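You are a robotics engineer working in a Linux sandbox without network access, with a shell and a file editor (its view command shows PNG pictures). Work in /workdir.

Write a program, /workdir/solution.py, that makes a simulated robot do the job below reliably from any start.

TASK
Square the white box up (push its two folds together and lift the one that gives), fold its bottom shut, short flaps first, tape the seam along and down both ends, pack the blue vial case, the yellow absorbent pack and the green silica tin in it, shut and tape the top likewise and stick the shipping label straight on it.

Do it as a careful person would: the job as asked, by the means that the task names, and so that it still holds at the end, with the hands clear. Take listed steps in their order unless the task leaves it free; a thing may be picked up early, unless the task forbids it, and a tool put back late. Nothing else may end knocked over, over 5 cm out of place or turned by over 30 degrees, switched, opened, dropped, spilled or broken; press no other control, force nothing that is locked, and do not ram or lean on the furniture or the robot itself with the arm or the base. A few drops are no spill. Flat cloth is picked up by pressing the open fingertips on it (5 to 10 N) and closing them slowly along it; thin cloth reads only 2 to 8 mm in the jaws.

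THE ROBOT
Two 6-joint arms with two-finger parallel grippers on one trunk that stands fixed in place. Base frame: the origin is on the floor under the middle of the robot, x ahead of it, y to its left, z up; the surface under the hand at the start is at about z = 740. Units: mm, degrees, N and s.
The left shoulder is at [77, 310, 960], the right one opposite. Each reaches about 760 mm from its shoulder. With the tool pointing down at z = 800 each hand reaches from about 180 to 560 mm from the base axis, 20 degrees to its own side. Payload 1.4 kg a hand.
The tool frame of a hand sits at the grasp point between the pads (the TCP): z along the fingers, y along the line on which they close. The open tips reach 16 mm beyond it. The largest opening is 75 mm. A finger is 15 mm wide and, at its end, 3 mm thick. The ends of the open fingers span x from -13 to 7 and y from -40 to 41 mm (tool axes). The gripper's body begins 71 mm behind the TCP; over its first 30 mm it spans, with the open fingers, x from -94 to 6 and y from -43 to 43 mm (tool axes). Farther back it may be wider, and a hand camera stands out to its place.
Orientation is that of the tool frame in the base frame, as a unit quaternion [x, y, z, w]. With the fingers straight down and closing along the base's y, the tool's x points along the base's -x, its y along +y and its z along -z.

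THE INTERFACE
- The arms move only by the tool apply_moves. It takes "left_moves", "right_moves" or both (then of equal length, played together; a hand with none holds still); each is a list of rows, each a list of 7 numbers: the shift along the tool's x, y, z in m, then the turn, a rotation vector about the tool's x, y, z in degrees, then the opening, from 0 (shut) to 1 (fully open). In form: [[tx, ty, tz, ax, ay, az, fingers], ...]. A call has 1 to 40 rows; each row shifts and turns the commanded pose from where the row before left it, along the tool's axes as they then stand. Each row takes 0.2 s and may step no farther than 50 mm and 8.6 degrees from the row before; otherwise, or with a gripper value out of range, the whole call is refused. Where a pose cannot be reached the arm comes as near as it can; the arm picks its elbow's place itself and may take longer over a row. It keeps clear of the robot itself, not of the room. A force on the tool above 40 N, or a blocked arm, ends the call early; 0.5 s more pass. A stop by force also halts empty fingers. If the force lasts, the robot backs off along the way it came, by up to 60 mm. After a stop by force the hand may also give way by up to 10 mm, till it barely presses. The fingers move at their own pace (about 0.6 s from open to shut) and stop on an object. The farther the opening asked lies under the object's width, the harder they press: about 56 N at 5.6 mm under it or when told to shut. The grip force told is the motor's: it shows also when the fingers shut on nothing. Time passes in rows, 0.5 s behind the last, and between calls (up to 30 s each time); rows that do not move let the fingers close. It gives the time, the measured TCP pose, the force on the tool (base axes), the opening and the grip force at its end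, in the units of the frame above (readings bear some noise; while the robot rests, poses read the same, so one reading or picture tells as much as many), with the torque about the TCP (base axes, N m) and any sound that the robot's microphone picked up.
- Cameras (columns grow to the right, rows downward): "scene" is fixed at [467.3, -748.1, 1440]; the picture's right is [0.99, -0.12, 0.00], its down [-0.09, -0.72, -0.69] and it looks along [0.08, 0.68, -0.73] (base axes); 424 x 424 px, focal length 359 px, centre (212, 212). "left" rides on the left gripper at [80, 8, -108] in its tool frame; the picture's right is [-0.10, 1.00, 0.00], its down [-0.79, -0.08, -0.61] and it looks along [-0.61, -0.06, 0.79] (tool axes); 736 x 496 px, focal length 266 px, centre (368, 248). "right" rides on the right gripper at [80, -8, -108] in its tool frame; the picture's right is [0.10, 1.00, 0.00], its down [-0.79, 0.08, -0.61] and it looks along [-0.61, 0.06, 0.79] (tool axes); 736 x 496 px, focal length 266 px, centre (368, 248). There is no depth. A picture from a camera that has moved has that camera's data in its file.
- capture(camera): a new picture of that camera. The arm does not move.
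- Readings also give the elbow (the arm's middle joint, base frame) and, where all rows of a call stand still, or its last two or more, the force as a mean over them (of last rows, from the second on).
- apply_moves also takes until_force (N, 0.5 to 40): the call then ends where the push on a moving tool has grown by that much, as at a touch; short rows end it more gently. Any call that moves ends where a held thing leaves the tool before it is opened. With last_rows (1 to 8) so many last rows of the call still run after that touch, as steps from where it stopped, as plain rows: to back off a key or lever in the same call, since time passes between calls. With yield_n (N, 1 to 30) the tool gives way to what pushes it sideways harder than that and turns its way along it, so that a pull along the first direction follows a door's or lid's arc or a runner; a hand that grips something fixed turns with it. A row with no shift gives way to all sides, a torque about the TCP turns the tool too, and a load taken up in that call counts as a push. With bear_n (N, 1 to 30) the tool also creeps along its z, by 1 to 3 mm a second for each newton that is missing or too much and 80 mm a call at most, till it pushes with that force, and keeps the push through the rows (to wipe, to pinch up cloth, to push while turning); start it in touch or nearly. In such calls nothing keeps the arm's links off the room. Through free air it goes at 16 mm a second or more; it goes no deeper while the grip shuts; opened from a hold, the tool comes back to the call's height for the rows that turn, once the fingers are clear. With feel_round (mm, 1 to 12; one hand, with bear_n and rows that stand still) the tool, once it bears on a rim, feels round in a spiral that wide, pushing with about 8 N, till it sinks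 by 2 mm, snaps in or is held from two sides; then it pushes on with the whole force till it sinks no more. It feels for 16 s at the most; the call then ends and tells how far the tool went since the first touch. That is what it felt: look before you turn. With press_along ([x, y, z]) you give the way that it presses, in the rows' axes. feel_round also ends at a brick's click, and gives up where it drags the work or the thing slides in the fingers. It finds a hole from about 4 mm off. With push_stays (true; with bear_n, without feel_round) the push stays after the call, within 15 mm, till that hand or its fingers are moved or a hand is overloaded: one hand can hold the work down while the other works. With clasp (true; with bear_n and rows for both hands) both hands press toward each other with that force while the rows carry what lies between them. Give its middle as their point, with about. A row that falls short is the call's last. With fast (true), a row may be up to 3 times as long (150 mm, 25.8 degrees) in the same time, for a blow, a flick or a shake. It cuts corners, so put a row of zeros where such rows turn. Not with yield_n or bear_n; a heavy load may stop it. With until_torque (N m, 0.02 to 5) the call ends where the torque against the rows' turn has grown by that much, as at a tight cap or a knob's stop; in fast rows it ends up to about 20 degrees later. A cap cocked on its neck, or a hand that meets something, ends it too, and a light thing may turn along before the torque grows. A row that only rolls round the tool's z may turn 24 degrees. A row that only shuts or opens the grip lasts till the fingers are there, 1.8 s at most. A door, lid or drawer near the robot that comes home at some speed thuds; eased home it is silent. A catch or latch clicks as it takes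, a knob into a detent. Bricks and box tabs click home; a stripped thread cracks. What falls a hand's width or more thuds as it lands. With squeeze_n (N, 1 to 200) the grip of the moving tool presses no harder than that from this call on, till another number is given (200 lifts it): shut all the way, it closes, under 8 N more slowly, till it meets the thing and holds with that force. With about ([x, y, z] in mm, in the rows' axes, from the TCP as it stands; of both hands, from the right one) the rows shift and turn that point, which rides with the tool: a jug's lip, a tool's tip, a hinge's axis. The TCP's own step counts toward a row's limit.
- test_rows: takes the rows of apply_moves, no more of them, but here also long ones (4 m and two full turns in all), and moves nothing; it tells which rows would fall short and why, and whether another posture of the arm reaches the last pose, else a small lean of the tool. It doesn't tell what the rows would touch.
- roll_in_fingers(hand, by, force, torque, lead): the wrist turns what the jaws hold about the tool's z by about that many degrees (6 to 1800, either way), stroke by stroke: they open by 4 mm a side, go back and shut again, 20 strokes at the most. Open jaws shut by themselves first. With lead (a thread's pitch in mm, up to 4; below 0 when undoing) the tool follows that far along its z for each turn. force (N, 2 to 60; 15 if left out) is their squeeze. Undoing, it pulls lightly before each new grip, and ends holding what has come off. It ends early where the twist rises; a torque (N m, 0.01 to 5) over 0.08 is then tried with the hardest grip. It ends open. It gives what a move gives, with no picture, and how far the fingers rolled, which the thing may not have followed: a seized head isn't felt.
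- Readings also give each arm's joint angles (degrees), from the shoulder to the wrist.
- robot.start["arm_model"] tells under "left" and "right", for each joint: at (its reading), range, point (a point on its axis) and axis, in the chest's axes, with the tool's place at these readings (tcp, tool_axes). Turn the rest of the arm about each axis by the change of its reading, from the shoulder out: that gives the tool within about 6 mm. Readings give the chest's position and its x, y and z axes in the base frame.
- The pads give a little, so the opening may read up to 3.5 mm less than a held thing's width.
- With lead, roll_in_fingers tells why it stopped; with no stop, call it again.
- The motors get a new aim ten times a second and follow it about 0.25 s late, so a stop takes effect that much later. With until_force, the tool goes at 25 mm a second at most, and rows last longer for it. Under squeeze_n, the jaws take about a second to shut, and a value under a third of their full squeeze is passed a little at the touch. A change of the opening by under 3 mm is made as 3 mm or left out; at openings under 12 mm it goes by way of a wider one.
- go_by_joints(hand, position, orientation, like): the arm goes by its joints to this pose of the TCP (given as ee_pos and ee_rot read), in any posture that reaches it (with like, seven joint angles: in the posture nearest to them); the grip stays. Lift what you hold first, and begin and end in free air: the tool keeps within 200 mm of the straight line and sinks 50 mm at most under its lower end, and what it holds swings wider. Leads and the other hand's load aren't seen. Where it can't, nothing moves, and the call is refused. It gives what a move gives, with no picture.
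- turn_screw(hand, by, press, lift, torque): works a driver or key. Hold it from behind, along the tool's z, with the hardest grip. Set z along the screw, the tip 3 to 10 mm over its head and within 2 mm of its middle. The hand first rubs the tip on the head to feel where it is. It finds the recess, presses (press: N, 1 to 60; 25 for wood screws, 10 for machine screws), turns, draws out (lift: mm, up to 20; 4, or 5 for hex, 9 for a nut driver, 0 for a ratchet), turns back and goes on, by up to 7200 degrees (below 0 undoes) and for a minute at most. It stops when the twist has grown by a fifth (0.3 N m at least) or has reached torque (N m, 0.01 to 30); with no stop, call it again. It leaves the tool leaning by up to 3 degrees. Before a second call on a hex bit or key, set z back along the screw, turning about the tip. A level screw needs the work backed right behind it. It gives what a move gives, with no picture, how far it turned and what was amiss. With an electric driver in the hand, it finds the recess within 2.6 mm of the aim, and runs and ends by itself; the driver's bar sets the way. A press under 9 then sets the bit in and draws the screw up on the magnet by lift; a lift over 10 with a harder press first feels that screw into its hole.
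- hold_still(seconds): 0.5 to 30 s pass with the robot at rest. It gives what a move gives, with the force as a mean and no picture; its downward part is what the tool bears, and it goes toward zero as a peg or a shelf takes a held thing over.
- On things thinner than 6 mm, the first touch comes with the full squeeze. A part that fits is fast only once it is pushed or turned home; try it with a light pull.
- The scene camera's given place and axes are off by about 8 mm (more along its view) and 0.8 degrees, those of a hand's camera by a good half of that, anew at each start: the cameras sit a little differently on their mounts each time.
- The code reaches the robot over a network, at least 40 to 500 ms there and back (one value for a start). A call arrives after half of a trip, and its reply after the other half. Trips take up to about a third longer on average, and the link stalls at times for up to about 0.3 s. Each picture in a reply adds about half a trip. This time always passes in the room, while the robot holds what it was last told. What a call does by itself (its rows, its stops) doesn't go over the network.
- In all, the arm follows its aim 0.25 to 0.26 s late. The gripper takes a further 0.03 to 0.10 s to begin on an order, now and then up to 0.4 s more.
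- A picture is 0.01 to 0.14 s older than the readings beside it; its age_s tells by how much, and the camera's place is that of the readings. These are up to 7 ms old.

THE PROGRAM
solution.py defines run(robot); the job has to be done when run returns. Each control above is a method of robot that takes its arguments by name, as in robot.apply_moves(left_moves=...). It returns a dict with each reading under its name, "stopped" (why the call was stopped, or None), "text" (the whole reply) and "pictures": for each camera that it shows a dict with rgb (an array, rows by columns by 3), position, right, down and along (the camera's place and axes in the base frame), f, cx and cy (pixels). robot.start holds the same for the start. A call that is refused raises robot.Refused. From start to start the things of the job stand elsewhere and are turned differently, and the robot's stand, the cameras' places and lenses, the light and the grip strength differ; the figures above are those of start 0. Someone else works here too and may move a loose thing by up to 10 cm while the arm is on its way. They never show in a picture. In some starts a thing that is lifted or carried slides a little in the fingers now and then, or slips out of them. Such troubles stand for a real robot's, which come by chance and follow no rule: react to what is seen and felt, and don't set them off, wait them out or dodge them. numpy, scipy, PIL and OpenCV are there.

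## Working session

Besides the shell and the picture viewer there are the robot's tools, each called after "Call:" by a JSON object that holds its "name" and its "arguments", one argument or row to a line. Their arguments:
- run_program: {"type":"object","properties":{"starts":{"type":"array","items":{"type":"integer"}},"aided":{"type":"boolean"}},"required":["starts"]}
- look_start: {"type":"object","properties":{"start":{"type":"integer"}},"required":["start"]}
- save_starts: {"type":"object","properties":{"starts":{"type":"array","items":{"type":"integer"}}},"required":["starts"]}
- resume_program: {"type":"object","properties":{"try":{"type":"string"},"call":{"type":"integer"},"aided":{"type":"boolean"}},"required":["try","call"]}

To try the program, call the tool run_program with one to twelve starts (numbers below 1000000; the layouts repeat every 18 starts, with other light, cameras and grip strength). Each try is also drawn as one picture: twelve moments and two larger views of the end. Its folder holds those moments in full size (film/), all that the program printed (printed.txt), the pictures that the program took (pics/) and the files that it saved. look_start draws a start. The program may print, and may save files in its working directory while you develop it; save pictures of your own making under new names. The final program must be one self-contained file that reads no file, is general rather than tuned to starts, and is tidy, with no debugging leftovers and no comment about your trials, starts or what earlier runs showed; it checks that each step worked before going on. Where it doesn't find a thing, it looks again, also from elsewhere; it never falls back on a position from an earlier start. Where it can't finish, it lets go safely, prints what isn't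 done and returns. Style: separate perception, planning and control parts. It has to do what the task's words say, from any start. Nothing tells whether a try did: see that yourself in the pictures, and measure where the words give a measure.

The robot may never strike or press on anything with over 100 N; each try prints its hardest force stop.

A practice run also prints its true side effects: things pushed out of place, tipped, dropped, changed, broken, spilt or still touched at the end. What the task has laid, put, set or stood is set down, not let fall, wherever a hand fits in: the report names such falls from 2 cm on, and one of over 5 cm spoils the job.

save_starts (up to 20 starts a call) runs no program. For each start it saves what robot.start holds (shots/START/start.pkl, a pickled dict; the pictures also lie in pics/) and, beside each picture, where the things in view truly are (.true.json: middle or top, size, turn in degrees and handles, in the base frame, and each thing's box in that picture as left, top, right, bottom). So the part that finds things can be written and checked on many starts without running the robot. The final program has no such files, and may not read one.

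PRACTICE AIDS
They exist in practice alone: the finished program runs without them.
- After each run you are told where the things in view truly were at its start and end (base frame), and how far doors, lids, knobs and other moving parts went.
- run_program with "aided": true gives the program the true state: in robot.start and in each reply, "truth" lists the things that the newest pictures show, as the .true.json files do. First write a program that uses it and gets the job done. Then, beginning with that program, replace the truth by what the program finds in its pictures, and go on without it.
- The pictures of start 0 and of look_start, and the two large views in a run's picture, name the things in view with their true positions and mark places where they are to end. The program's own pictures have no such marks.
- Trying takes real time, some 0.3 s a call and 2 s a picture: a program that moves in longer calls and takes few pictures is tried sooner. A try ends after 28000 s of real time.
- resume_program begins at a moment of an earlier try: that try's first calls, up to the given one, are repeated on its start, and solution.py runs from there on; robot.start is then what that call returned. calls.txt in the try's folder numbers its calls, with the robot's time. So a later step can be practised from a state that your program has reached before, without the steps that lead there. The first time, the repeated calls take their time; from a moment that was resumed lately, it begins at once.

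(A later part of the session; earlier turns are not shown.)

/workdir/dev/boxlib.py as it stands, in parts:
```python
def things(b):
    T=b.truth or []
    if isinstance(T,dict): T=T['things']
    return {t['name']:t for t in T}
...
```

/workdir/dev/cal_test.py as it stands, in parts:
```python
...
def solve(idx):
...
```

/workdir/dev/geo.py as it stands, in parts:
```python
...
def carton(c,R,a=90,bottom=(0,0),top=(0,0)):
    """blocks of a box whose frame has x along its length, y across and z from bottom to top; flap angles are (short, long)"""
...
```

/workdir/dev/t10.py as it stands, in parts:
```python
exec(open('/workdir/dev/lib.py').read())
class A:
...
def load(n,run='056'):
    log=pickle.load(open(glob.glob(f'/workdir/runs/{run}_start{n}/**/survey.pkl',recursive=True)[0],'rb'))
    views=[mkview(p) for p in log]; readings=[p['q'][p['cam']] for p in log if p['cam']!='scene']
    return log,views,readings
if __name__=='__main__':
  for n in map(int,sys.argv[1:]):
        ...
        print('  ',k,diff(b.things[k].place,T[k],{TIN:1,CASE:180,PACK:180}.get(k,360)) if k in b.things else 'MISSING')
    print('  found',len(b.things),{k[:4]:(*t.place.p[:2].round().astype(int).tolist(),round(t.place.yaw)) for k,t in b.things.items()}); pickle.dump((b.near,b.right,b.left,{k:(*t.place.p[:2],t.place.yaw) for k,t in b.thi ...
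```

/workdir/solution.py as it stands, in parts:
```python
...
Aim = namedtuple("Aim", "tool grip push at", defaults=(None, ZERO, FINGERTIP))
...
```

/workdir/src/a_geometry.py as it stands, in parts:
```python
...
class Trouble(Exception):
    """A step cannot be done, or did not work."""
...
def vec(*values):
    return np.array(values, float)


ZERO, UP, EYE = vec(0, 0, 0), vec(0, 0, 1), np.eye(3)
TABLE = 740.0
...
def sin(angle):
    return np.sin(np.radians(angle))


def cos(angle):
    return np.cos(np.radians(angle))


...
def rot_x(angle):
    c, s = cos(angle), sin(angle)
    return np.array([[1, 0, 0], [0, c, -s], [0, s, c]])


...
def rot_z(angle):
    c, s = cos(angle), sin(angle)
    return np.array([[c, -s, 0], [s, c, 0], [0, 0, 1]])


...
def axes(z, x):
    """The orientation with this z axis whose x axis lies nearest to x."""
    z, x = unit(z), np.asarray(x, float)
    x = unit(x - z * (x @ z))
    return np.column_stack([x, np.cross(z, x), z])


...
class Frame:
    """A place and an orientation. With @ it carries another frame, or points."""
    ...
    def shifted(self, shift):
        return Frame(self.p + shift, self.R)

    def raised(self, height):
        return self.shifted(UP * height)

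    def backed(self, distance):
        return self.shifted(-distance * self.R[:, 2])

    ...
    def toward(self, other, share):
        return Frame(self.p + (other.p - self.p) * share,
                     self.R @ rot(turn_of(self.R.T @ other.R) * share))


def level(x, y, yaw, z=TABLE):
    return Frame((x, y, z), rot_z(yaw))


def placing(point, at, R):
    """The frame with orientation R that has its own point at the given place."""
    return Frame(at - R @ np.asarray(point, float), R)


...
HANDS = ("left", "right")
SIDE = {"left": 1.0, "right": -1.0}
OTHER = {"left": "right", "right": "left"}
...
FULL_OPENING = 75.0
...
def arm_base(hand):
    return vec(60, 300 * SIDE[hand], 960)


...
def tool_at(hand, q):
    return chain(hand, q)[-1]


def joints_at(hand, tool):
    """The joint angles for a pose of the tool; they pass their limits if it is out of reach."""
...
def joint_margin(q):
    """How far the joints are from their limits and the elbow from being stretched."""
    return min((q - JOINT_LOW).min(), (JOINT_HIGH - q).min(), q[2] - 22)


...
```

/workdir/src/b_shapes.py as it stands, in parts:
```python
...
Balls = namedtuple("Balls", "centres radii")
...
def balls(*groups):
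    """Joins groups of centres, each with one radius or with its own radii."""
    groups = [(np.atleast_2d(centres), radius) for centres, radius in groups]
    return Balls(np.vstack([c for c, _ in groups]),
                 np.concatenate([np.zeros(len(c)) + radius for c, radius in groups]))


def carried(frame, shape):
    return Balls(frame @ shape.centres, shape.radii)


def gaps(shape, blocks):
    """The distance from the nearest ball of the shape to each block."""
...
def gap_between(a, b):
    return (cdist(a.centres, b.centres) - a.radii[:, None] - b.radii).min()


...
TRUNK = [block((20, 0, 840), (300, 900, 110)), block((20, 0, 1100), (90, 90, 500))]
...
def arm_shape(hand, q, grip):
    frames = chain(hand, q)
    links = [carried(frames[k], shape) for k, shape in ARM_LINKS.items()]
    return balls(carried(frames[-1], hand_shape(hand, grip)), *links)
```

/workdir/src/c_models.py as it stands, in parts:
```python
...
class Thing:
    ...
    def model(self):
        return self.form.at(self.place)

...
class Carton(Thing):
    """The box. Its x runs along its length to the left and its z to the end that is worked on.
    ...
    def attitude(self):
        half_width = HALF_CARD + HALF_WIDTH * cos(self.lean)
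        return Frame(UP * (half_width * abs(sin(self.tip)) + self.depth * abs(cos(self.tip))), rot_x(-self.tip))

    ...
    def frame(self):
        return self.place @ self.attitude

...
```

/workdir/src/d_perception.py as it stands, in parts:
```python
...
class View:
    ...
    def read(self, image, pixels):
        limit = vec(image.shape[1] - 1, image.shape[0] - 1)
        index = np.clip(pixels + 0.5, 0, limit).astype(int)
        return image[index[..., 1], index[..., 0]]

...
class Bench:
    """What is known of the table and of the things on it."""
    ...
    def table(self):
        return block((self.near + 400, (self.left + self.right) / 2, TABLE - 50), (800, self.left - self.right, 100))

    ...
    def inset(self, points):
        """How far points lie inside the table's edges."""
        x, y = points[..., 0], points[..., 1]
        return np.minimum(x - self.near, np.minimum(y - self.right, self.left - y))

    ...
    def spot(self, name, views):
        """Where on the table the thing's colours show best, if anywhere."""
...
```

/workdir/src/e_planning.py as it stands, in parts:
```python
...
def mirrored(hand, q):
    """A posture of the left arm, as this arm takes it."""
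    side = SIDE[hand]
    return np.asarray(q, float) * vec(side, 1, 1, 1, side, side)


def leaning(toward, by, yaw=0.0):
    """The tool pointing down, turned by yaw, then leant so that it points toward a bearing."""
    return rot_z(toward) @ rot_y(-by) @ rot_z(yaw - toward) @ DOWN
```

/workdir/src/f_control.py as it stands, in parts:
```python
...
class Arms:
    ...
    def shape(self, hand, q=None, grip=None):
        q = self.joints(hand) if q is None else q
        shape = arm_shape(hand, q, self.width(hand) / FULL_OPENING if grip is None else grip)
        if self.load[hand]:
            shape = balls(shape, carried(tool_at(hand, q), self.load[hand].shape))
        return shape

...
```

```bash
cd /workdir && cat > src/e_planning2.py <<'EOF'


# --- scripts, and how they are fitted to the table ------------------------------------

# The aims of the hands, the model of the thing that they work on, whether the fingers may touch
# it, the model of a thing that the first of the hands carries, and how much the pose counts.
Pose = namedtuple("Pose", "aims worked touching carried weight")
Plan = namedtuple("Plan", "values place worst in_the_way")
# A shortfall is 0 where there is ample room and 10 where there is none left.
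AMPLE, BEARABLE = 4.0, 7.5


class Script(dict):
    """Named runs of poses. A hand that has no aim in a pose stays where it is."""

    def add(self, name, worked=None, touching=True, carried=None, **aims):
        self.setdefault(name, []).append(Pose(aims, worked, touching, carried, 1.0))

    def then(self, following):
        """Makes the place at which this script ends suit the one that is to follow."""
        self["then"] = [pose._replace(weight=pose.weight / 3) for pose in following.poses[::2]]
        return self

    @property
    def poses(self):
        aims, poses = {}, []
        for pose in (pose for run in self.values() for pose in run):
            aims = {**pose.aims, **{hand: aim for hand, aim in aims.items() if hand not in pose.aims}}
            poses.append(pose._replace(aims=aims))
        return poses

    @property
    def sweep(self):
        """Balls for all that moves."""
        groups = []
        for pose in self.poses:
            groups += [arm_shape(hand, joints_at(hand, aim.tool), aim.grip) for hand, aim in pose.aims.items()]
            groups += [bulk(model) for model in (pose.worked, pose.carried) if model]
        return balls(*groups)


class Recipe:
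    """Writes a script for a thing from free values: ranges as (least, usual, most), choices as lists."""

    def __init__(self, write, free, station=None):
        self.write, self.free, self.station = write, free, station

    def __call__(self, thing, **values):
        usual = {name: free[0] if isinstance(free, list) else free[1] for name, free in self.free.items()}
        return self.write(thing, **{**usual, **values})

    def given(self, **values):
        """The same recipe with these values settled."""
        free = {name: free for name, free in self.free.items() if name not in values}
        return Recipe(partial(self.write, **values), free, self.station)

    def here(self):
        return Recipe(self.write, self.free)


def recipe(station=None, **free):
    """A station holds the ranges of x, y and yaw within which the thing may be shifted first."""
    return lambda write: Recipe(write, free, station)


def bulk(model):
    return balls((model.edges[::2], 2.0), (model.skin[::3], 2.0))


def shortfall(room, wanted):
    return 10 * np.maximum(1 - np.asarray(room) / wanted, 0)


class Planner:
    """Tunes a recipe till its poses are within reach and clear of what stands about."""

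    def __init__(self, bench, thing, *also_handled):
        self.bench, self.thing = bench, thing
        others = [other for other in bench.things.values() if other.name not in (thing.name, *also_handled)]
        groups = [TRUNK] + [other.model.blocks for other in others]
        self.names = np.array(["trunk"] + [other.name for other in others])
        self.blocks = [b for group in groups for b in group]
        self.firsts = np.cumsum([0] + [len(group) for group in groups[:-1]])
        self.already = self._crowding(thing.model)

    def plan(self, recipe):
        """A plan for the thing where it stands if that will do, and round the items if that can be."""
        plans = []
        for station in (None, recipe.station)[:1 + bool(recipe.station)]:
            plan = self._tune(recipe, station, ITEM_SIZE)
            if plan.worst < BEARABLE and plan.in_the_way:
                around = self._tune(recipe, station, ())
                plan = around if around.worst < AMPLE else plan
            if plan.worst < AMPLE:
                return plan
            plans.append(plan)
        plan = min(plans, key=lambda plan: plan.worst + 1.5 * bool(plan.place))
        if plan.worst > BEARABLE:
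            raise Trouble(f"there is no room to work on the {self.thing.name}")
        return plan

    def _tune(self, recipe, station, movable):
        ranges = {name: free for name, free in recipe.free.items() if isinstance(free, tuple)}
        choices = {name: free for name, free in recipe.free.items() if isinstance(free, list)}
        low, usual, high = np.array([*ranges.values(), *(station or ())], float).reshape(-1, 3).T
        scale, fixed = (high - low) / 4, ~np.isin(self.names, list(movable))

        def weigh(steps, chosen):
            numbers = usual + steps * scale
            values = {**dict(zip(ranges, numbers)), **chosen}
            place = level(*numbers[-3:]) if station else None
            own, others = self.shortfalls(recipe(self.thing.at(place or self.thing.place), **values))
            misfit = np.concatenate([own.ravel(), others[:, fixed].ravel()])
            in_the_way = self.names[~fixed & (others.max(0) > AMPLE)].tolist()
            return np.concatenate([misfit, 0.7 * steps]), Plan(values, place, misfit.max(), in_the_way)

        starts = [dict(zip(choices, chosen)) for chosen in product(*choices.values())]
        starts = sorted(((weigh(0 * usual, chosen), chosen) for chosen in starts), key=lambda s: s[0][0] @ s[0][0])
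        plans = []
        for (_, plan), chosen in starts[:3]:
            if plan.worst > 1 and len(usual):
                steps = descend(lambda steps: weigh(steps, chosen)[0], (low - usual) / scale, (high - usual) / scale)
                plan = weigh(steps, chosen)[1]
            plans.append(plan)
            if plan.worst < AMPLE:
                break
        return min(plans, key=lambda plan: plan.worst)

    def _nearness(self, shape, wanted):
        return shortfall(np.minimum.reduceat(gaps(shape, self.blocks), self.firsts), wanted)

    def _crowding(self, model):
        """How far a thing comes too near to each of the others and, last, to the table's edge."""
        low = model.edges[model.edges[:, 2] < TABLE + 14]
        return np.append(self._nearness(bulk(model), 22), shortfall(self.bench.inset(low).min(initial=99) + 35, 35))

    def shortfalls(self, script):
        """For each pose: those of the hands at their work, and those toward each other thing."""
        own, others = [], []
        for pose in script.poses:
            mine, near, shapes = np.zeros(11), np.zeros((4, len(self.names))), []
            for k, (hand, aim) in enumerate(pose.aims.items()):
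                q = joints_at(hand, aim.tool)
                shapes.append(arm_shape(hand, q, aim.grip))
                fingers, rest = (Balls(*(part[(shapes[k].radii == 0) == kind] for part in shapes[k]))
                                 for kind in (True, False))
                mine[4 * k:4 * k + 2] = shortfall((joint_margin(q), gaps(rest, [self.bench.table])[0]), (12, 14))
                if pose.worked:
                    mine[4 * k + 2] = shortfall(gaps(rest, pose.worked.blocks).min(), 10)
                    mine[4 * k + 3] = shortfall(gaps(fingers, pose.worked.blocks).min() + 11 * pose.touching, 8)
                near[k] = self._nearness(shapes[k], 20)
            if len(shapes) == 2:
                mine[8] = shortfall(gap_between(*shapes), 30)
            if pose.carried:
                near[2] = self._nearness(bulk(pose.carried), 16)
                if len(shapes) == 2:
                    mine[9] = shortfall(gaps(shapes[1], pose.carried.blocks).min(), 14)
            if pose.worked:
                *near[3], mine[10] = np.maximum(self._crowding(pose.worked) - self.already, 0)
            own.append(mine * pose.weight)
            others.append(near * pose.weight)
        return np.array(own), np.vstack(others)

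    def free_spot(self, hand, sweep):
        """A place for the thing within easy reach, well away from all else and from a sweep."""
        spots = GRID[::4, ::4].reshape(-1, 3)
        reach = np.linalg.norm((spots - arm_base(hand))[:, :2], axis=1)
        spots = spots[(reach > 270) & (reach < 480) & (self.bench.inset(spots) > 45)]
        low = sweep.centres[:, 2] - sweep.radii < TABLE + 60
        swept = (cdist(spots[:, :2], sweep.centres[low, :2]) - sweep.radii[low]).min(1, initial=999)
        beside = np.array([gaps(balls((spot + UP * 25, 0)), self.blocks).min() for spot in spots])
        worth = (np.minimum(swept, 110) + np.minimum(beside, 100) + 0.25 * np.minimum(SIDE[hand] * spots[:, 1], 450)
                 - 0.05 * np.linalg.norm(spots - self.thing.place.p, axis=1))
        size = ITEM_SIZE[self.thing.name][0] / 2
        worth[(swept < size + 20) | (beside < size + 20)] = -np.inf
        if np.isinf(worth.max(initial=-np.inf)):
            raise Trouble(f"there is no free place for the {self.thing.name}")
        return spots[worth.argmax()]


def descend(misfit, low, high):
    """The values between bounds, sought from nought, that make the sum of squared misfits small."""
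    values = 0 * low
    now = misfit(values)
    for _ in range(9):
        slopes = np.column_stack([misfit(values + step * 0.05) - now for step in np.eye(len(values))]) / 0.05
        pull = -slopes.T @ now
        slopes[:, ((values <= low) & (pull < 0)) | ((values >= high) & (pull > 0))] = 0
        trials = [np.clip(values - np.linalg.solve(slopes.T @ slopes + damping * np.eye(len(values)), slopes.T @ now),
                          low, high) for damping in (0.3, 5, 60, 800)]
        after, best = min(((misfit(trial), trial) for trial in trials), key=lambda pair: pair[0] @ pair[0])
        gain = now @ now - after @ after
        if gain > 0:
            values, now = best, after
        if gain < 1 + 0.03 * now @ now:
            break
    return values
EOF
cat > src/e_planning3.py <<'EOF'


# --- the recipes ----------------------------------------------------------------------

X, Y = EYE[0], EYE[1]
END_WALL = HALF_LENGTH + HALF_CARD
REST = {hand: Aim(tool_at(hand, mirrored(hand, (-10, -25, 125, 45, 10, 0))), 1.0) for hand in HANDS}


def touch(frame, point, R, into, force=0.0, grip=0.0, down=0.0):
    """The fingertips at a point of a frame, leading with the corner that meets the surface first."""
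    x, y, _ = np.tanh(4 * into @ R)
    at = vec(9 * x - 3, 3 * y * (grip == 0), 16)
    return Aim(frame @ placing(at, vec(*point), R), grip, frame.R @ into * force - UP * down, at)


def both(aim_of):
    return {hand: aim_of(hand, SIDE[hand]) for hand in HANDS}


def way(start, goal, bow):
    """Places from a start to a goal, on a line that may bow toward the robot or away."""
    return [start.toward(goal, share).shifted(X * bow * sin(180 * share)) for share in (0.25, 0.5, 0.75, 1)]


@recipe(tilt=(12, 28, 45), apart=(60, 110, 150), near=(-40, 10, 60), bow=(-60, 0, 60))
def dragging(flat, goal, tilt, apart, near, bow):
    def press(place, height, force=0):
        return both(lambda hand, side: touch(Frame(), place @ (-near, apart * side, 11 + height),
                                             leaning(-25 * side, tilt, -25 * side), -UP, force))

    script = Script()
    script.add("ready", flat.model, **press(flat.place, 45))
    script.add("take", flat.model, **press(flat.place, 0))
    for place in (flat.place, *way(flat.place, goal, bow)):
        script.add("shift", flat.at(place).model, **press(place, 0, 10))
    for height in (0, 45):
        script.add("leave", **press(goal, height))
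    return script


@recipe(left_toward=(-110, -50, -10), left_tilt=(20, 45, 70), right_toward=(10, 55, 120), right_tilt=(20, 42, 70),
        left_roll=(-100, 0, 100), right_roll=(-100, 0, 100), follow=(0, 0.5, 1), near=(-25, 0, 25),
        up=(-15, 10, 30), bow=(-60, 0, 60))
def shifting(carton, goal, left_toward, left_tilt, right_toward, right_tilt, left_roll, right_roll,
             follow, near, up, bow):
    """Two fingertips, one on each end wall, slide the box over the table."""
    lean = {"left": (left_toward, left_tilt, left_toward + left_roll),
            "right": (right_toward, right_tilt, right_toward + right_roll)}

    def hold(place, gap, force=0, raised=0):
        middle = (carton.place.yaw + goal.yaw) / 2
        turn = rot_z(follow * (place.yaw - middle) + (middle - 90) / 2 - place.yaw)
        point = vec(0, near, carton.attitude.p[2] + up + raised) - X * up * sin(carton.lean) * sin(carton.tip)
        return both(lambda hand, side: touch(place, point + X * side * (END_WALL + gap),
                                             turn @ leaning(*lean[hand]), -side * X, force))

    script = Script()
    script.add("ready", carton.solid, **hold(carton.place, 28, raised=10))
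    script.add("take", carton.solid, **hold(carton.place, 0))
    for place in (carton.place, *way(carton.place, goal, bow)):
        script.add("shift", carton.at(place).solid, **hold(place, 0, 8))
    for gap in (0, 25):
        script.add("leave", carton.at(goal).solid, **hold(goal, gap, raised=gap / 3))
    return script


def opened(flat):
    """The box as it lies when the fold that gives has been lifted upright."""
    return Carton(BOX, flat.place @ level(0, 68, 90, 0), tip=90, lean=5)


@recipe(station=((450, 500, 560), (-260, -100, 100), (-25, 0, 25)),
        left_toward=(-115, -90, -50), left_tilt=(15, 27, 42), right_toward=(-10, 15, 45), right_tilt=(14, 22, 34))
def opening(flat, left_toward, left_tilt, right_toward, right_tilt, force=20):
    """The fingertips push the folds together; the right one carries its fold up by friction."""
    def folds(angle, force, gap=0, raised=0):
        height = max(0, 150 * sin(angle) - 6.5)
        return {"left": touch(flat.place, (0, 185 + gap, raised), leaning(left_toward, left_tilt), -Y, force, down=2),
                "right": touch(flat.place, (0, -38 - 150 * cos(angle) - gap, height + raised),
                               leaning(right_toward, right_tilt), Y, force, down=2 * (angle == 0))}

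    script = Script()
    script.add("ready", flat.model, **folds(0, 0, 16, 35))
    script.add("take", flat.model, **folds(0, 0, 16))
    script.add("take", **folds(0, 0))
    for angle, share in ((0, 1), (12, 0.8), (25, 0.5), (45, 0.2), (70, 0)):
        script.add("lift", **folds(angle, force * share))
    script.add("lift", opened(flat).model, **folds(88, 0))
    script.update({"next " + name: run for name, run in overfolding(opened(flat)).items()})
    return script


@recipe(left_toward=(-100, -65, -40), left_tilt=(45, 52, 65), left_yaw=(-60, -20, 60),
        right_toward=(-10, 15, 45), right_tilt=(16, 25, 36), far=(-25, 0, 25))
def overfolding(carton, left_toward, left_tilt, left_yaw, right_toward, right_tilt, far):
    """The walls are pushed well past square, so that they spring back to about square."""
    floor = carton.place @ level(HALF_WIDTH * sin(carton.lean), 0, -90, 0)

    def leant(angle):
        return replace(carton, lean=90 - angle, place=floor @ level(0, -HALF_WIDTH * cos(angle), 90, 0))

    def push(angle, lead):
        along, into = vec(0, -cos(angle), sin(angle)), vec(0, sin(angle), cos(angle))
        point = vec(far, -HALF_LENGTH, HALF_CARD) + along * (138 - max(0, angle - 90) / 8) + into * lead
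        return touch(floor, point, leaning(right_toward, right_tilt), into)

    def stop(gap, raised=0):
        point = (far, HALF_LENGTH - 32 * max(0, sin(carton.lean)) + gap, 32 + raised)
        return touch(floor, point, leaning(left_toward, left_tilt, left_yaw), -Y)

    script, start = Script(), min(90 - carton.lean, 95)
    script.add("ready", carton.model, left=stop(20), right=push(start, -22))
    script.add("take", carton.model, left=stop(0), right=push(start, -2))
    for angle in np.linspace(start, 108, 4)[1:]:
        script.add("push", leant(angle).model, right=push(angle, 4))
    script.add("push", leant(108).model, left=stop(45, 15))
    script.add("clear", leant(135).model, left=REST["left"])
    for angle in (122, 135, 146):
        script.add("over", leant(min(angle, 135)).model, right=push(angle, 4))
    for angle, lead in ((125, 0), (105, -4), (85, -20), (68, -24)):
        script.add("back", right=push(angle, lead))
    return script.then(standing_up(leant(80), x=425, y=np.clip(floor.p[1], -100, 60)))


@recipe(station=((470, 510, 570), (-170, -20, 130), (65, 90, 115)),
        x=(385, 425, 470), y=(-170, -10, 130), yaw=(62, 90, 118), pitch=(7, 12, 20), last=(14, 17, 27),
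        lift=(25, 50, 70), up=(0, 12, 30))
def standing_up(carton, x, y, yaw, pitch, last, lift, up):
    """Both hands pinch the short flaps that face the robot and turn that end up.

    The wrists cannot turn all the way, so the flaps swing in a light grip for the last part.
    """
    grasp = axes((0, sin(pitch), -cos(pitch)), Y)

    def pinch(box, grip, back=0, raised=0, turn=0):
        return both(lambda hand, side: Aim(box.frame.raised(raised) @ Frame(
            (side * HALF_LENGTH - up * sin(box.lean), -up * cos(box.lean), 83 + back), rot_x(turn) @ grasp), grip))

    def tipped(tip):
        box = replace(carton, lean=0.0, tip=tip)
        shift = HALF_WIDTH * (1 - cos(tip)) + box.depth * sin(tip)
        return box.at(level(x, y, yaw) @ Frame(Y * shift))

    script = Script()
    script.add("ready", carton.solid, **pinch(carton, 0.6, 80, 15))
    script.add("take", carton.solid, **pinch(carton, 0.6, 55))
    script.add("take", carton.solid, **pinch(carton, 0.6))
    for share in np.linspace(0, 1, 7):
        box = replace(carton, lean=0.0, tip=90 + (last - 90) * share,
                      place=carton.place.toward(tipped(last).place, share))
        height = lift + (12 - lift) * share
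        script.add("turn", box.at(box.place.raised(height)).solid, **pinch(box, 0, raised=height))
    script.add("rest", **pinch(tipped(last), 0, raised=1))
    for tip in np.linspace(last, 0, 3)[1:]:
        script.add("swing", tipped(tip).solid, **pinch(tipped(tip), 0, raised=-1, turn=tip - last))
    script.add("leave", tipped(0).solid, **pinch(tipped(0), 0.5, 68, turn=-last - 15))
    script.result = tipped(0)
    return script.then(folding_short(tipped(0)))


def flap_touch(top, outward, hinge, R, angle, out=HALF_CARD, radius=57, along=ZERO):
    """A fingertip on the outside of a flap that is folded in by an angle."""
    up, normal = UP * cos(angle) - outward * sin(angle), outward * cos(angle) + UP * sin(angle)
    return touch(top, hinge + along + up * radius + normal * out, R, -normal)


@recipe(station=((380, 425, 470), (-170, -10, 130), (62, 90, 118)), forward=(2, 8, 16), near=(-25, -8, 20))
def folding_short(carton, forward, near):
    """Each short flap is pushed deep into the box, so that it springs back to about level."""
    def at(left, right, **how):
        def aim(hand, side):
            angle, tilt = left if hand == "left" else right
            R = axes((-side * sin(tilt) / cos(tilt), -sin(forward) / cos(forward), -1), side * X)
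            return flap_touch(carton.top, side * X, vec(side * HALF_LENGTH, near, SHORT_HINGE - LID), R, angle, **how)
        return both(aim)

    script = Script()
    bare = carton.model._replace(blocks=[b for k, b in enumerate(carton.model.blocks) if k not in (1, 4)])
    script.add("ready", carton.model, **at((0, 32), (0, 32), out=28, radius=105))
    script.add("take", carton.model, **at((0, 32), (0, 32), out=22))
    for angle in (0, 25, 50, 75, 100, 130):
        script.add("fold", bare, **at((angle, 32), (angle, 32)))
    deep, aside = ((145, 20), (160, 8), (172, 7), (160, 8), (145, 20), (130, 35)), (130, 35)
    for stage in deep:
        script.add("deep", bare, **at(stage, aside))
    for stage in deep:
        script.add("deep", bare, **at(aside, stage))
    for angle in (100, 60):
        script.add("leave", bare, **at((angle, 32), (angle, 32)))
    script.add("leave", bare, **at((30, 32), (30, 32), radius=110))
    return script


TAPING_STATION = ((400, 455, 510), (-170, -55, 60), (118, 135, 152))


@recipe(station=TAPING_STATION, right_along=(-60, 0, 40), right_slant=(-0.1, 0.3, 0.9), right_tilt=(28, 38, 52),
        left_along=(-10, 15, 70), left_slant=(0.05, 0.15, 0.6), left_tilt=(42, 55, 68))
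def folding_long(carton, right_along, right_slant, right_tilt, left_along, left_slant, left_tilt):
    """Both long flaps are pushed a little past level."""
    def at(angle, **how):
        def one(outward, along, z):
            return flap_touch(carton.top, outward, outward * HALF_WIDTH + UP * (LONG_HINGE - LID), axes(z, Y),
                              angle, along=X * along, **how)
        return {"right": one(Y, right_along, (right_slant, -sin(right_tilt), -cos(right_tilt))),
                "left": one(-Y, left_along, (-sin(left_tilt), left_slant, -cos(left_tilt)))}

    def folded(angle):
        return replace(carton, flaps=(90.0, 90.0, angle, angle)).solid

    script = Script()
    script.add("ready", carton.model, **at(0, out=25, radius=105))
    script.add("take", carton.model, **at(0, out=22, radius=55))
    for angle in (0, 25, 50, 75, 90):
        script.add("fold", folded(angle), **at(angle, radius=55))
    script.add("fold", **at(107, radius=55))
    for angle in (80, 50):
        script.add("leave", **at(angle, radius=55))
    script.add("leave", folded(45), **at(25, out=10, radius=85))
    return script


@recipe(station=TAPING_STATION, hold_along=(55, 70, 90), hold_tilt=(35, 45, 65), brace_along=(-30, 45, 62),
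        brace_toward=(100, 130, 150), brace_tilt=(35, 62, 76), brace_grip=(0.6, 0.8, 1), flip=[0, 180])
def taping(carton, grasp, hold_along, hold_tilt, brace_along, brace_toward, brace_tilt, brace_grip, flip):
    """The left hand holds the flaps shut, then steadies the box; the right one rolls the tape on."""
    script, top, box = Script(), carton.top, replace(carton, flaps=SHUT).solid
    wall = END_WALL + ROLLER_RADIUS

    def roll(name, along, height, lean, push=ZERO, **left):
        R = axes(Y, (-sin(lean), 0, -cos(lean)))
        gun = top @ placing(ROLLER, vec(along, 0, height), R)
        aim = Aim(gun @ grasp, 0.0, top.R @ push, grasp.inverse @ ROLLER)
        script.add(name, box, carried=MODELS[GUN].at(gun), right=aim, **left)

    def hold(height, force=0):
        return touch(top, (hold_along, 0, height), axes((-sin(hold_tilt), 0, -cos(hold_tilt)), X), -UP, force, 1.0)

    def brace(height, force=0):
        across = -66 + brace_grip * FULL_OPENING / 2 * abs(cos(brace_toward))
        return touch(top, (brace_along, across, height), leaning(brace_toward, brace_tilt, brace_toward + flip),
                     -UP, force, brace_grip)

    roll("ready", -wall - 40, -25, -20, left=hold(75))
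    for height, force in ((0, 0), (0, 15)):
        script.add("hold", box, left=hold(height, force))
    for along, height, force in ((-wall - 15, -50, 0), (-wall, -50, 0), (-wall, -50, 6), (-wall, 0, 6)):
        roll("start", along, height, -20, X * force)
    for angle in (30, 60, 90):
        roll("start", -END_WALL - ROLLER_RADIUS * cos(angle), ROLLER_RADIUS * sin(angle), -20 + angle * 5 / 9,
             6 * (X * cos(angle) - UP * sin(angle)))
    roll("start", hold_along - 90, ROLLER_RADIUS, 30, -7 * UP)
    for aim in (hold(0), hold(30), brace(30), brace(0), brace(0, 22)):
        roll("brace", hold_along - 90, ROLLER_RADIUS, 30, -7 * UP, left=aim)
    for along, lean in ((40, 30), (80, 38)):
        roll("finish", along, ROLLER_RADIUS, lean, -7 * UP)
    for angle in (0, 30, 60, 90):
        roll("finish", END_WALL + ROLLER_RADIUS * sin(angle), ROLLER_RADIUS * cos(angle), 50 + angle / 9,
             -7 * (X * sin(angle) + UP * cos(angle)))
    roll("finish", wall, -52, 60, -7 * X)
    roll("cut", wall, -52, 30, -4 * X)
    roll("leave", wall + 20, -52, 30)
    roll("leave", wall + 20, 45, 30, left=brace(0))
    script.add("leave", box, left=brace(35))
    return script


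@recipe(station=((385, 440, 490), (-170, -10, 130), (62, 90, 118)),
        x=(440, 495, 540), y=(-170, -10, 130), yaw=(65, 90, 115), cant=(8, 12, 15), roll=(12, 25, 42), up=(30, 42, 48))
def laying_down(carton, x, y, yaw, cant, roll, up):
    """The open fingertips clasp the end walls and turn the open end from below toward the robot."""
    fin = vec(0, -cos(roll), -sin(roll))

    def clasp(box, gap, force=0):
        return both(lambda hand, side: touch(
            box.frame, (side * (END_WALL + gap), -up, 0),
            axes(-side * X * cos(cant) - fin * sin(cant), -fin), -side * X, force, 1.0))

    script, lying = Script(), replace(carton, place=level(x, y, yaw), tip=90.0)
    script.add("ready", carton.solid, **clasp(carton, 25))
    for force in (0, 15):
        script.add("take", carton.solid, **clasp(carton, 0, force))
    for share in np.linspace(0, 1, 7):
        box = replace(carton, place=carton.place.toward(lying.place, share).raised(14), tip=180 - 90 * share)
        script.add("turn", box.solid, **clasp(box, 0, 15))
    for gap, force in ((0, 15), (0, 0), (25, 0)):
        script.add("leave", lying.solid, **clasp(lying, gap, force))
    script.result = lying
    return script.then(standing_up(lying, x=425, y=y))


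def grasp_of(point, tilt, flipped=False, turn=0.0):
    """The tool in a thing's frame, pointing down and along its x."""
    return Frame(ZERO, rot_z(turn)) @ Frame(point, axes((sin(tilt), 0, -cos(tilt)), X if flipped else -X))


# The gun can be picked up as it lies only with the near grasp, and worked only with the other.
NEAR_GRASP = grasp_of((-99.5, HANDLE[1], 21), 20)
WORKING_GRASP = grasp_of((-85.5, HANDLE[1], 21), 15, flipped=True)


def add_taking(script, thing, hand, grasp, opening, lift):
    tool = thing.place @ grasp
    script.add("ready", thing.model, **{hand: Aim(tool.backed(75), opening), OTHER[hand]: REST[OTHER[hand]]})
    script.add("take", thing.model, **{hand: Aim(tool, opening)})
    script.add("lift", thing.at(thing.place.raised(lift)).model, **{hand: Aim(tool.raised(lift), 0.0)})


def moving(thing, hand, grasp, goal, opening, lift):
    script = Script()
    add_taking(script, thing, hand, grasp, opening, lift)
    for place in way(thing.place.raised(lift), goal.raised(lift), 0):
        script.add("carry", thing.at(place).model, **{hand: Aim(place @ grasp, 0.0)})
    script.add("put", thing.at(goal).model, **{hand: Aim(goal @ grasp, 0.0)})
    script.add("leave", thing.at(goal).model, **{hand: Aim((goal @ grasp).backed(75), opening)})
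    script.grasp, script.result = grasp, thing.at(goal)
    return script


def item_grasp(item, tilt, ahead, flipped, end, spin):
    height = ITEM_SIZE[item.name][2]
    if item.name == TIN:
        return grasp_of((0, 0, height - 12), tilt, flipped, spin - item.place.yaw)
    return grasp_of((ahead, 0, height - 10), tilt, flipped, end)


@recipe(tilt=(0, 15, 40), spin=(-100, 0, 100), turn=(-90, 0, 90), lift=(12, 20, 120), end=[0, 180], flipped=[False, True])
def setting_aside(item, hand, spot, tilt, spin, turn, lift, end, flipped):
    grasp = item_grasp(item, tilt, 0, flipped, end, spin)
    return moving(item, hand, grasp, level(*spot[:2], item.place.yaw + turn), 1.0, lift)


@recipe(x=(400, 520, 640), y=(-560, -420, -250), yaw=(30, 62, 100), lift=(15, 25, 60))
def parking_gun(gun, x, y, yaw, lift):
    """The gun is laid down at an angle at which the working grasp is within reach."""
    script = moving(gun, "right", NEAR_GRASP, level(x, y, yaw), 0.7, lift)
    script.update({"next " + name: run for name, run in taking_gun(script.result).items()})
    return script


@recipe(lift=(25, 50, 60))
def returning_gun(gun, home, lift):
    return moving(gun, "right", NEAR_GRASP, home, 0.7, lift)


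@recipe()
def taking_gun(gun):
    script = Script()
    add_taking(script, gun, "right", WORKING_GRASP, 0.7, 60)
    return script


FLOOR = HALF_CARD - SHORT_HINGE


@recipe(station=((360, 420, 480), (-170, 0, 150), (55, 90, 125)),
        tilt=(0, 10, 30), ahead=(-10, 5, 26), along=(-12, 0, 12), cant=(4, 12, 16), spin=(-100, 0, 100),
        end=[0, 180], flipped=[False, True])
def packing(carton, item, hand, across, base, tilt, ahead, along, cant, spin, end, flipped):
    """An item goes in lengthwise, canted so that the hand stays in the middle of the box."""
    script, size = Script(), ITEM_SIZE[item.name]
    grasp = item_grasp(item, tilt, ahead, flipped, end, spin)
    add_taking(script, item, hand, grasp, 1.0, 60)
    heading = spin - item.place.yaw if item.name == TIN else end
    slant = np.sign(across) * cant
    R = rot_x(slant) @ rot_z(90 + 90 * SIDE[hand] - heading)
    inside = carton.frame @ Frame((along, across, FLOOR + base + size[1] / 2 * sin(cant)), R)
    out = carton.frame.R @ vec(0, -across, LONG_HINGE + FLAP + 20 - FLOOR - base)
    loose = (size[1] + 7) / FULL_OPENING
    for name, share, grip in (("above", 1, 0), ("lower", 0.6, 0), ("lower", 0.3, 0), ("lower", 0, 0),
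                              ("leave", 0.1, loose), ("leave", 0.6, loose), ("leave", 1, loose)):
        script.add(name, carton.model, False, **{hand: Aim(inside.shifted(out * share) @ grasp, grip or size[1] / 75)})
    script.grasp, script.result = grasp, item.at(carton.frame @ level(along, across, 0, FLOOR + base))
    return script
EOF
cat > dev/t14.py <<'EOF'
exec(open('/workdir/dev/lib.py').read())
def bench_of(n):
    b=Bench(); b.near,b.right,b.left,T=pickle.load(open(f'/workdir/dev/bench{n}.pkl','rb'))
    for k,v in T.items(): b.put(Thing(k,level(*v)))
    return b
COL='marg1 tab1 body1 fing1 marg2 tab2 body2 fing2 arms held edge'.split()
def why(pl,script,lim=3):
    own,oth=pl.shortfalls(script); names=[n for n,r in script.items() for _ in r]; o=[]
    for j in range(own.shape[1]):
        i=own[:,j].argmax()
        if own[i,j]>lim: o.append(f'{COL[j]}@{names[i]}{i}={own[i,j]:.0f}')
    for j in range(oth.shape[1]):
        i=oth[:,j].argmax()
        if oth[i,j]>lim and pl.names[j] not in ITEM_SIZE: o.append(f'{pl.names[j][-6:]}/{i%4}@{names[i//4]}{i//4}={oth[i,j]:.0f}')
    return ' '.join(o)
def pl3(p): return f'({p.p[0]:.0f},{p.p[1]:.0f},{p.yaw:.0f})'
def prep(b,name,rec,*also,depth=0):
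    tag=getattr(rec.write,'func',rec.write).__name__
    for _ in range(6):
        th=b.things[name]; pl=Planner(b,th,*also); t=time.process_time()
        try: plan=pl.plan(rec); bad=''
        except Trouble: plan=pl._tune(rec,rec.station,ITEM_SIZE); bad='FAIL '
        s=rec(th.at(plan.place or th.place),**plan.values)
        print('  '*depth+bad+tag,pl3(th.place),'->'+pl3(plan.place) if plan.place else '',f'w={plan.worst:.1f} t={time.process_time()-t:.0f}',[k[-4:] for k in plan.in_the_way] or '',why(pl,s),{k:round(float(v),1) for k,v in plan.values.items()} if V else '',flush=True)
        if plan.in_the_way:
            for k in plan.in_the_way:
                it=b.things[k]; hand='left' if it.place.p[1]>0 else 'right'
                try: spot=Planner(b,it).free_spot(hand,s.sweep)
                except Trouble as e: print('FAIL',e); b.things.pop(k); continue
                b.put(prep(b,k,setting_aside.given(hand=hand,spot=spot),depth=depth+1).result); print('  '*depth+'   now',pl3(b.things[k].place))
        if plan.place:
            prep(b,name,(dragging if name==FLAT else shifting).given(goal=plan.place),depth=depth+1); b.put(th.at(plan.place))
        return s
V='-v' in sys.argv
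def whole(b):
    prep(b,FLAT,opening); b.put(opened(b.things.pop(FLAT))); prep(b,BOX,overfolding); b.put(replace(b.things[BOX],lean=12))
    home=b.things[GUN].place
    for top in (0,1):
        b.put(prep(b,BOX,standing_up).result)
        if top:
            for k,hand,across,base in ((CASE,'left',-32,0),(PACK,'left',32,0),(TIN,'right',28,30)):
                if k in b.things: prep(b,BOX,packing.given(item=b.things[k],hand=hand,across=across,base=base),k); b.things.pop(k)
        prep(b,BOX,folding_short); b.put(replace(b.things[BOX],flaps=(88,88,0,0)))
        prep(b,BOX,taping.given(grasp=WORKING_GRASP),GUN)
        prep(b,BOX,folding_long.here()); b.put(replace(b.things[BOX],flaps=SHUT))
        if not top:
            b.put(prep(b,GUN,parking_gun).result); print('   gun',pl3(b.things[GUN].place))
            b.put(replace(b.things[BOX],flaps=UPRIGHT,tip=180,bottom_shut=True))
            b.put(prep(b,BOX,laying_down).result)
    prep(b,GUN,returning_gun.given(home=home))
if __name__=='__main__':
    for n in sys.argv[1:]:
        if n[0]!='-': print('START',n); whole(bench_of(n))
EOF
export OMP_NUM_THREADS=1 OPENBLAS_NUM_THREADS=1; (timeout 550 python dev/t14.py 4 -v > /tmp/a.txt 2>&1 &  timeout 550 python dev/t14.py 14 > /tmp/b.txt 2>&1; wait; cat /tmp/a.txt /tmp/b.txt | sed "s/'//g; s/: /=/g; s/, / /g"| cut -c1-260)
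```

```text
START 4
FAIL opening (496,-94,1) ->(542,-117,1) w=15.9 t=17 [pack] marg2@next then23=4 body2@next push13=16 {left_toward=-50.0 left_tilt=36.3 right_toward=15.0 right_tilt=22.0}
  FAIL setting_aside (488,155,81)  w=12.8 t=4 [case] marg1@ready0=5 fing1@carry6=13 {tilt=29.5 spin=0.0 turn=-0.0 lift=20.0 end=0.0 flipped=0.0}
    FAIL setting_aside (487,284,-88)  w=14.2 t=4  fing1@carry3=14 feeder/0@take1=4 {tilt=0.0 spin=0.0 turn=0.0 lift=20.0 end=180.0 flipped=0.0}
     now (380,580,-88)
   now (480,460,81)
  dragging (496,-94,1)  w=0.0 t=0   {tilt=28.0 apart=110.0 near=10.0 bow=0.0}
FAIL overfolding (541,-49,91)  w=15.9 t=3  marg2@then14=4 body2@push4=16 {left_toward=-65.0 left_tilt=52.0 left_yaw=-20.0 right_toward=15.0 right_tilt=25.0 far=0.0}
standing_up (541,-49,91)  w=1.6 t=4   {x=395.7 y=-8.8 yaw=91.6 pitch=17.5 last=21.1 lift=50.0 up=14.1}
folding_short (396,-9,92)  w=0.2 t=0   {forward=8.0 near=-8.0}
taping (396,-9,92) ->(502,-59,133) w=5.5 t=15  held@finish17=6 {hold_along=70.2 hold_tilt=64.3 brace_along=50.0 brace_toward=136.0 brace_tilt=68.1 brace_grip=0.6 flip=0.0}
  shifting (396,-9,92)  w=5.7 t=1  body2@leave7=6 {left_toward=-50.0 left_tilt=45.0 right_toward=55.0 right_tilt=42.0 left_roll=0.0 right_roll=0.0 follow=0.5 near=0.0 up=10.0 bow=0.0}
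folding_long (502,-59,133)  w=0.1 t=1   {right_along=-7.5 right_slant=0.3 right_tilt=38.1 left_along=19.5 left_slant=0.2 left_tilt=55.0}
FAIL parking_gun (571,-426,11)  w=10.0 t=1  fing1@carry3=10 {x=520.0 y=-420.0 yaw=62.0 lift=25.0}
   gun (520,-420,62)
laying_down (502,-59,133) ->(490,-58,86) w=4.8 t=13  marg1@leave12=5 marg2@ready0=4 trunk/1@then13=5 {x=519.9 y=-20.0 yaw=88.0 cant=14.8 roll=15.9 up=33.8}
  shifting (502,-59,133)  w=0.0 t=0   {left_toward=-50.0 left_tilt=45.0 right_toward=55.0 right_tilt=42.0 left_roll=0.0 right_roll=0.0 follow=0.5 near=0.0 up=10.0 bow=0.0}
standing_up (520,-20,88)  w=0.7 t=7   {x=425.0 y=-10.0 yaw=90.0 pitch=18.0 last=17.0 lift=50.0 up=30.0}
FAIL packing (425,-10,90) ->(412,59,85) w=14.2 t=11  marg1@ready0=13 body1@leave7=3 fing1@lift2=14 {tilt=0.0 ahead=22.1 along=12.0 cant=11.2 spin=0.0 end=0.0 flipped=0.0}
  shifting (425,-10,90)  w=0.0 t=2   {left_toward=-74.8 left_tilt=46.5 right_toward=54.6 right_tilt=40.2 left_roll=26.0 right_roll=-45.3 follow=0.6 near=-0.0 up=9.5 bow=0.0}
FAIL packing (412,59,85) ->(409,85,83) w=14.5 t=13  marg1@above3=6 fing1@lift2=15 {tilt=9.9 ahead=0.7 along=-6.4 cant=7.5 spin=0.0 end=0.0 flipped=1.0}
  FAIL shifting (412,59,85)  w=15.0 t=3  body1@leave7=3 body2@take1=15 {left_toward=-56.4 left_tilt=49.8 right_toward=46.2 right_tilt=37.6 left_roll=18.4 right_roll=4.3 follow=0.5 near=0.0 up=10.0 bow=0.0}
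FAIL packing (409,85,83) ->(391,-170,90) w=11.6 t=24  fing1@lift2=12 {tilt=6.6 ahead=5.0 along=8.4 cant=4.5 spin=30.1 end=0.0 flipped=0.0}
  FAIL shifting (409,85,83)  w=16.7 t=3  body1@take1=4 body2@shift6=17 {left_toward=-66.5 left_tilt=49.3 right_toward=38.4 right_tilt=32.6 left_roll=11.1 right_roll=-16.4 follow=0.5 near=-0.0 up=10.0 bow=0.0}
folding_short (391,-170,90)  w=0.2 t=0   {forward=8.0 near=-8.0}
taping (391,-170,90) ->(504,-94,134) w=5.6 t=21  held@finish17=3 trunk/0@finish22=6 {hold_along=69.7 hold_tilt=55.7 brace_along=54.1 brace_toward=125.4 brace_tilt=71.8 brace_grip=0.6 flip=180.0}
  shifting (391,-170,90)  w=0.0 t=1   {left_toward=-50.0 left_tilt=45.0 right_toward=60.2 right_tilt=42.0 left_roll=0.0 right_roll=0.1 follow=0.5 near=-0.4 up=10.0 bow=0.0}
folding_long (504,-94,134)  w=0.1 t=1   {right_along=-7.5 right_slant=0.3 right_tilt=38.1 left_along=19.5 left_slant=0.2 left_tilt=55.0}
FAIL returning_gun (520,-420,62)  w=10.0 t=1  fing1@carry6=10 {lift=50.0}
START 14
FAIL opening (469,-111,7) ->(523,-178,21) w=15.9 t=19 [ tin] marg1@next then29=8 body1@lift8=15 marg2@next then23=6 body2@next push13=16 trunk/0@next then23=8 pe gun/1@take1=6 feeder/0@next push14=5 
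  FAIL setting_aside (321,-315,-1)  w=10.8 t=3  fing1@carry5=11 
   now (320,-460,-29)
  dragging (469,-111,7)  w=0.0 t=0   
FAIL overfolding (499,-115,111)  w=16.3 t=7  marg1@then20=8 marg2@then14=6 body2@push4=16 trunk/0@then14=8 feeder/0@ready0=6 
standing_up (499,-115,111) ->(503,-39,90) w=3.8 t=12  marg2@ready0=4 
  shifting (499,-115,111)  w=0.9 t=2   
folding_short (388,-15,90)  w=0.2 t=0   
taping (388,-15,90) ->(502,-59,133) w=5.5 t=15  held@finish17=6 
  shifting (388,-15,90)  w=5.7 t=1  body2@leave7=6 
folding_long (502,-59,133)  w=0.1 t=1   
FAIL parking_gun (614,-448,-6)  w=10.0 t=1  fing1@lift2=10 
   gun (520,-420,62)
FAIL laying_down (502,-59,133) ->(423,-43,85) w=10.1 t=29  marg2@leave12=10 trunk/1@then13=7 feeder/0@leave10=9 
  shifting (502,-59,133)  w=0.0 t=0   
standing_up (440,-10,91) ->(536,-15,90) w=0.2 t=10   
  shifting (440,-10,91)  w=1.0 t=1   
FAIL packing (423,-11,89) ->(425,-7,71) w=14.2 t=12  fing1@lift2=14 
  shifting (423,-11,89)  w=2.6 t=5   
FAIL packing (425,-7,71) ->(360,-8,97) w=13.4 t=13  fing1@lift2=13 feeder/0@ready0=10 
  shifting (425,-7,71)  w=1.7 t=3   
FAIL packing (360,-8,97) ->(368,-99,97) w=11.5 t=14  marg1@above3=3 fing1@lift2=11 
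  FAIL shifting (360,-8,97)  w=13.2 t=6  body1@leave7=13 
folding_short (368,-99,97)  w=0.2 t=0   
taping (368,-99,97) ->(504,-61,134) w=5.6 t=17  trunk/0@finish22=6 
  shifting (368,-99,97)  w=0.0 t=2   
folding_long (504,-61,134)  w=0.1 t=1   
FAIL returning_gun (520,-420,62)  w=10.0 t=0  fing1@put7=10 
```

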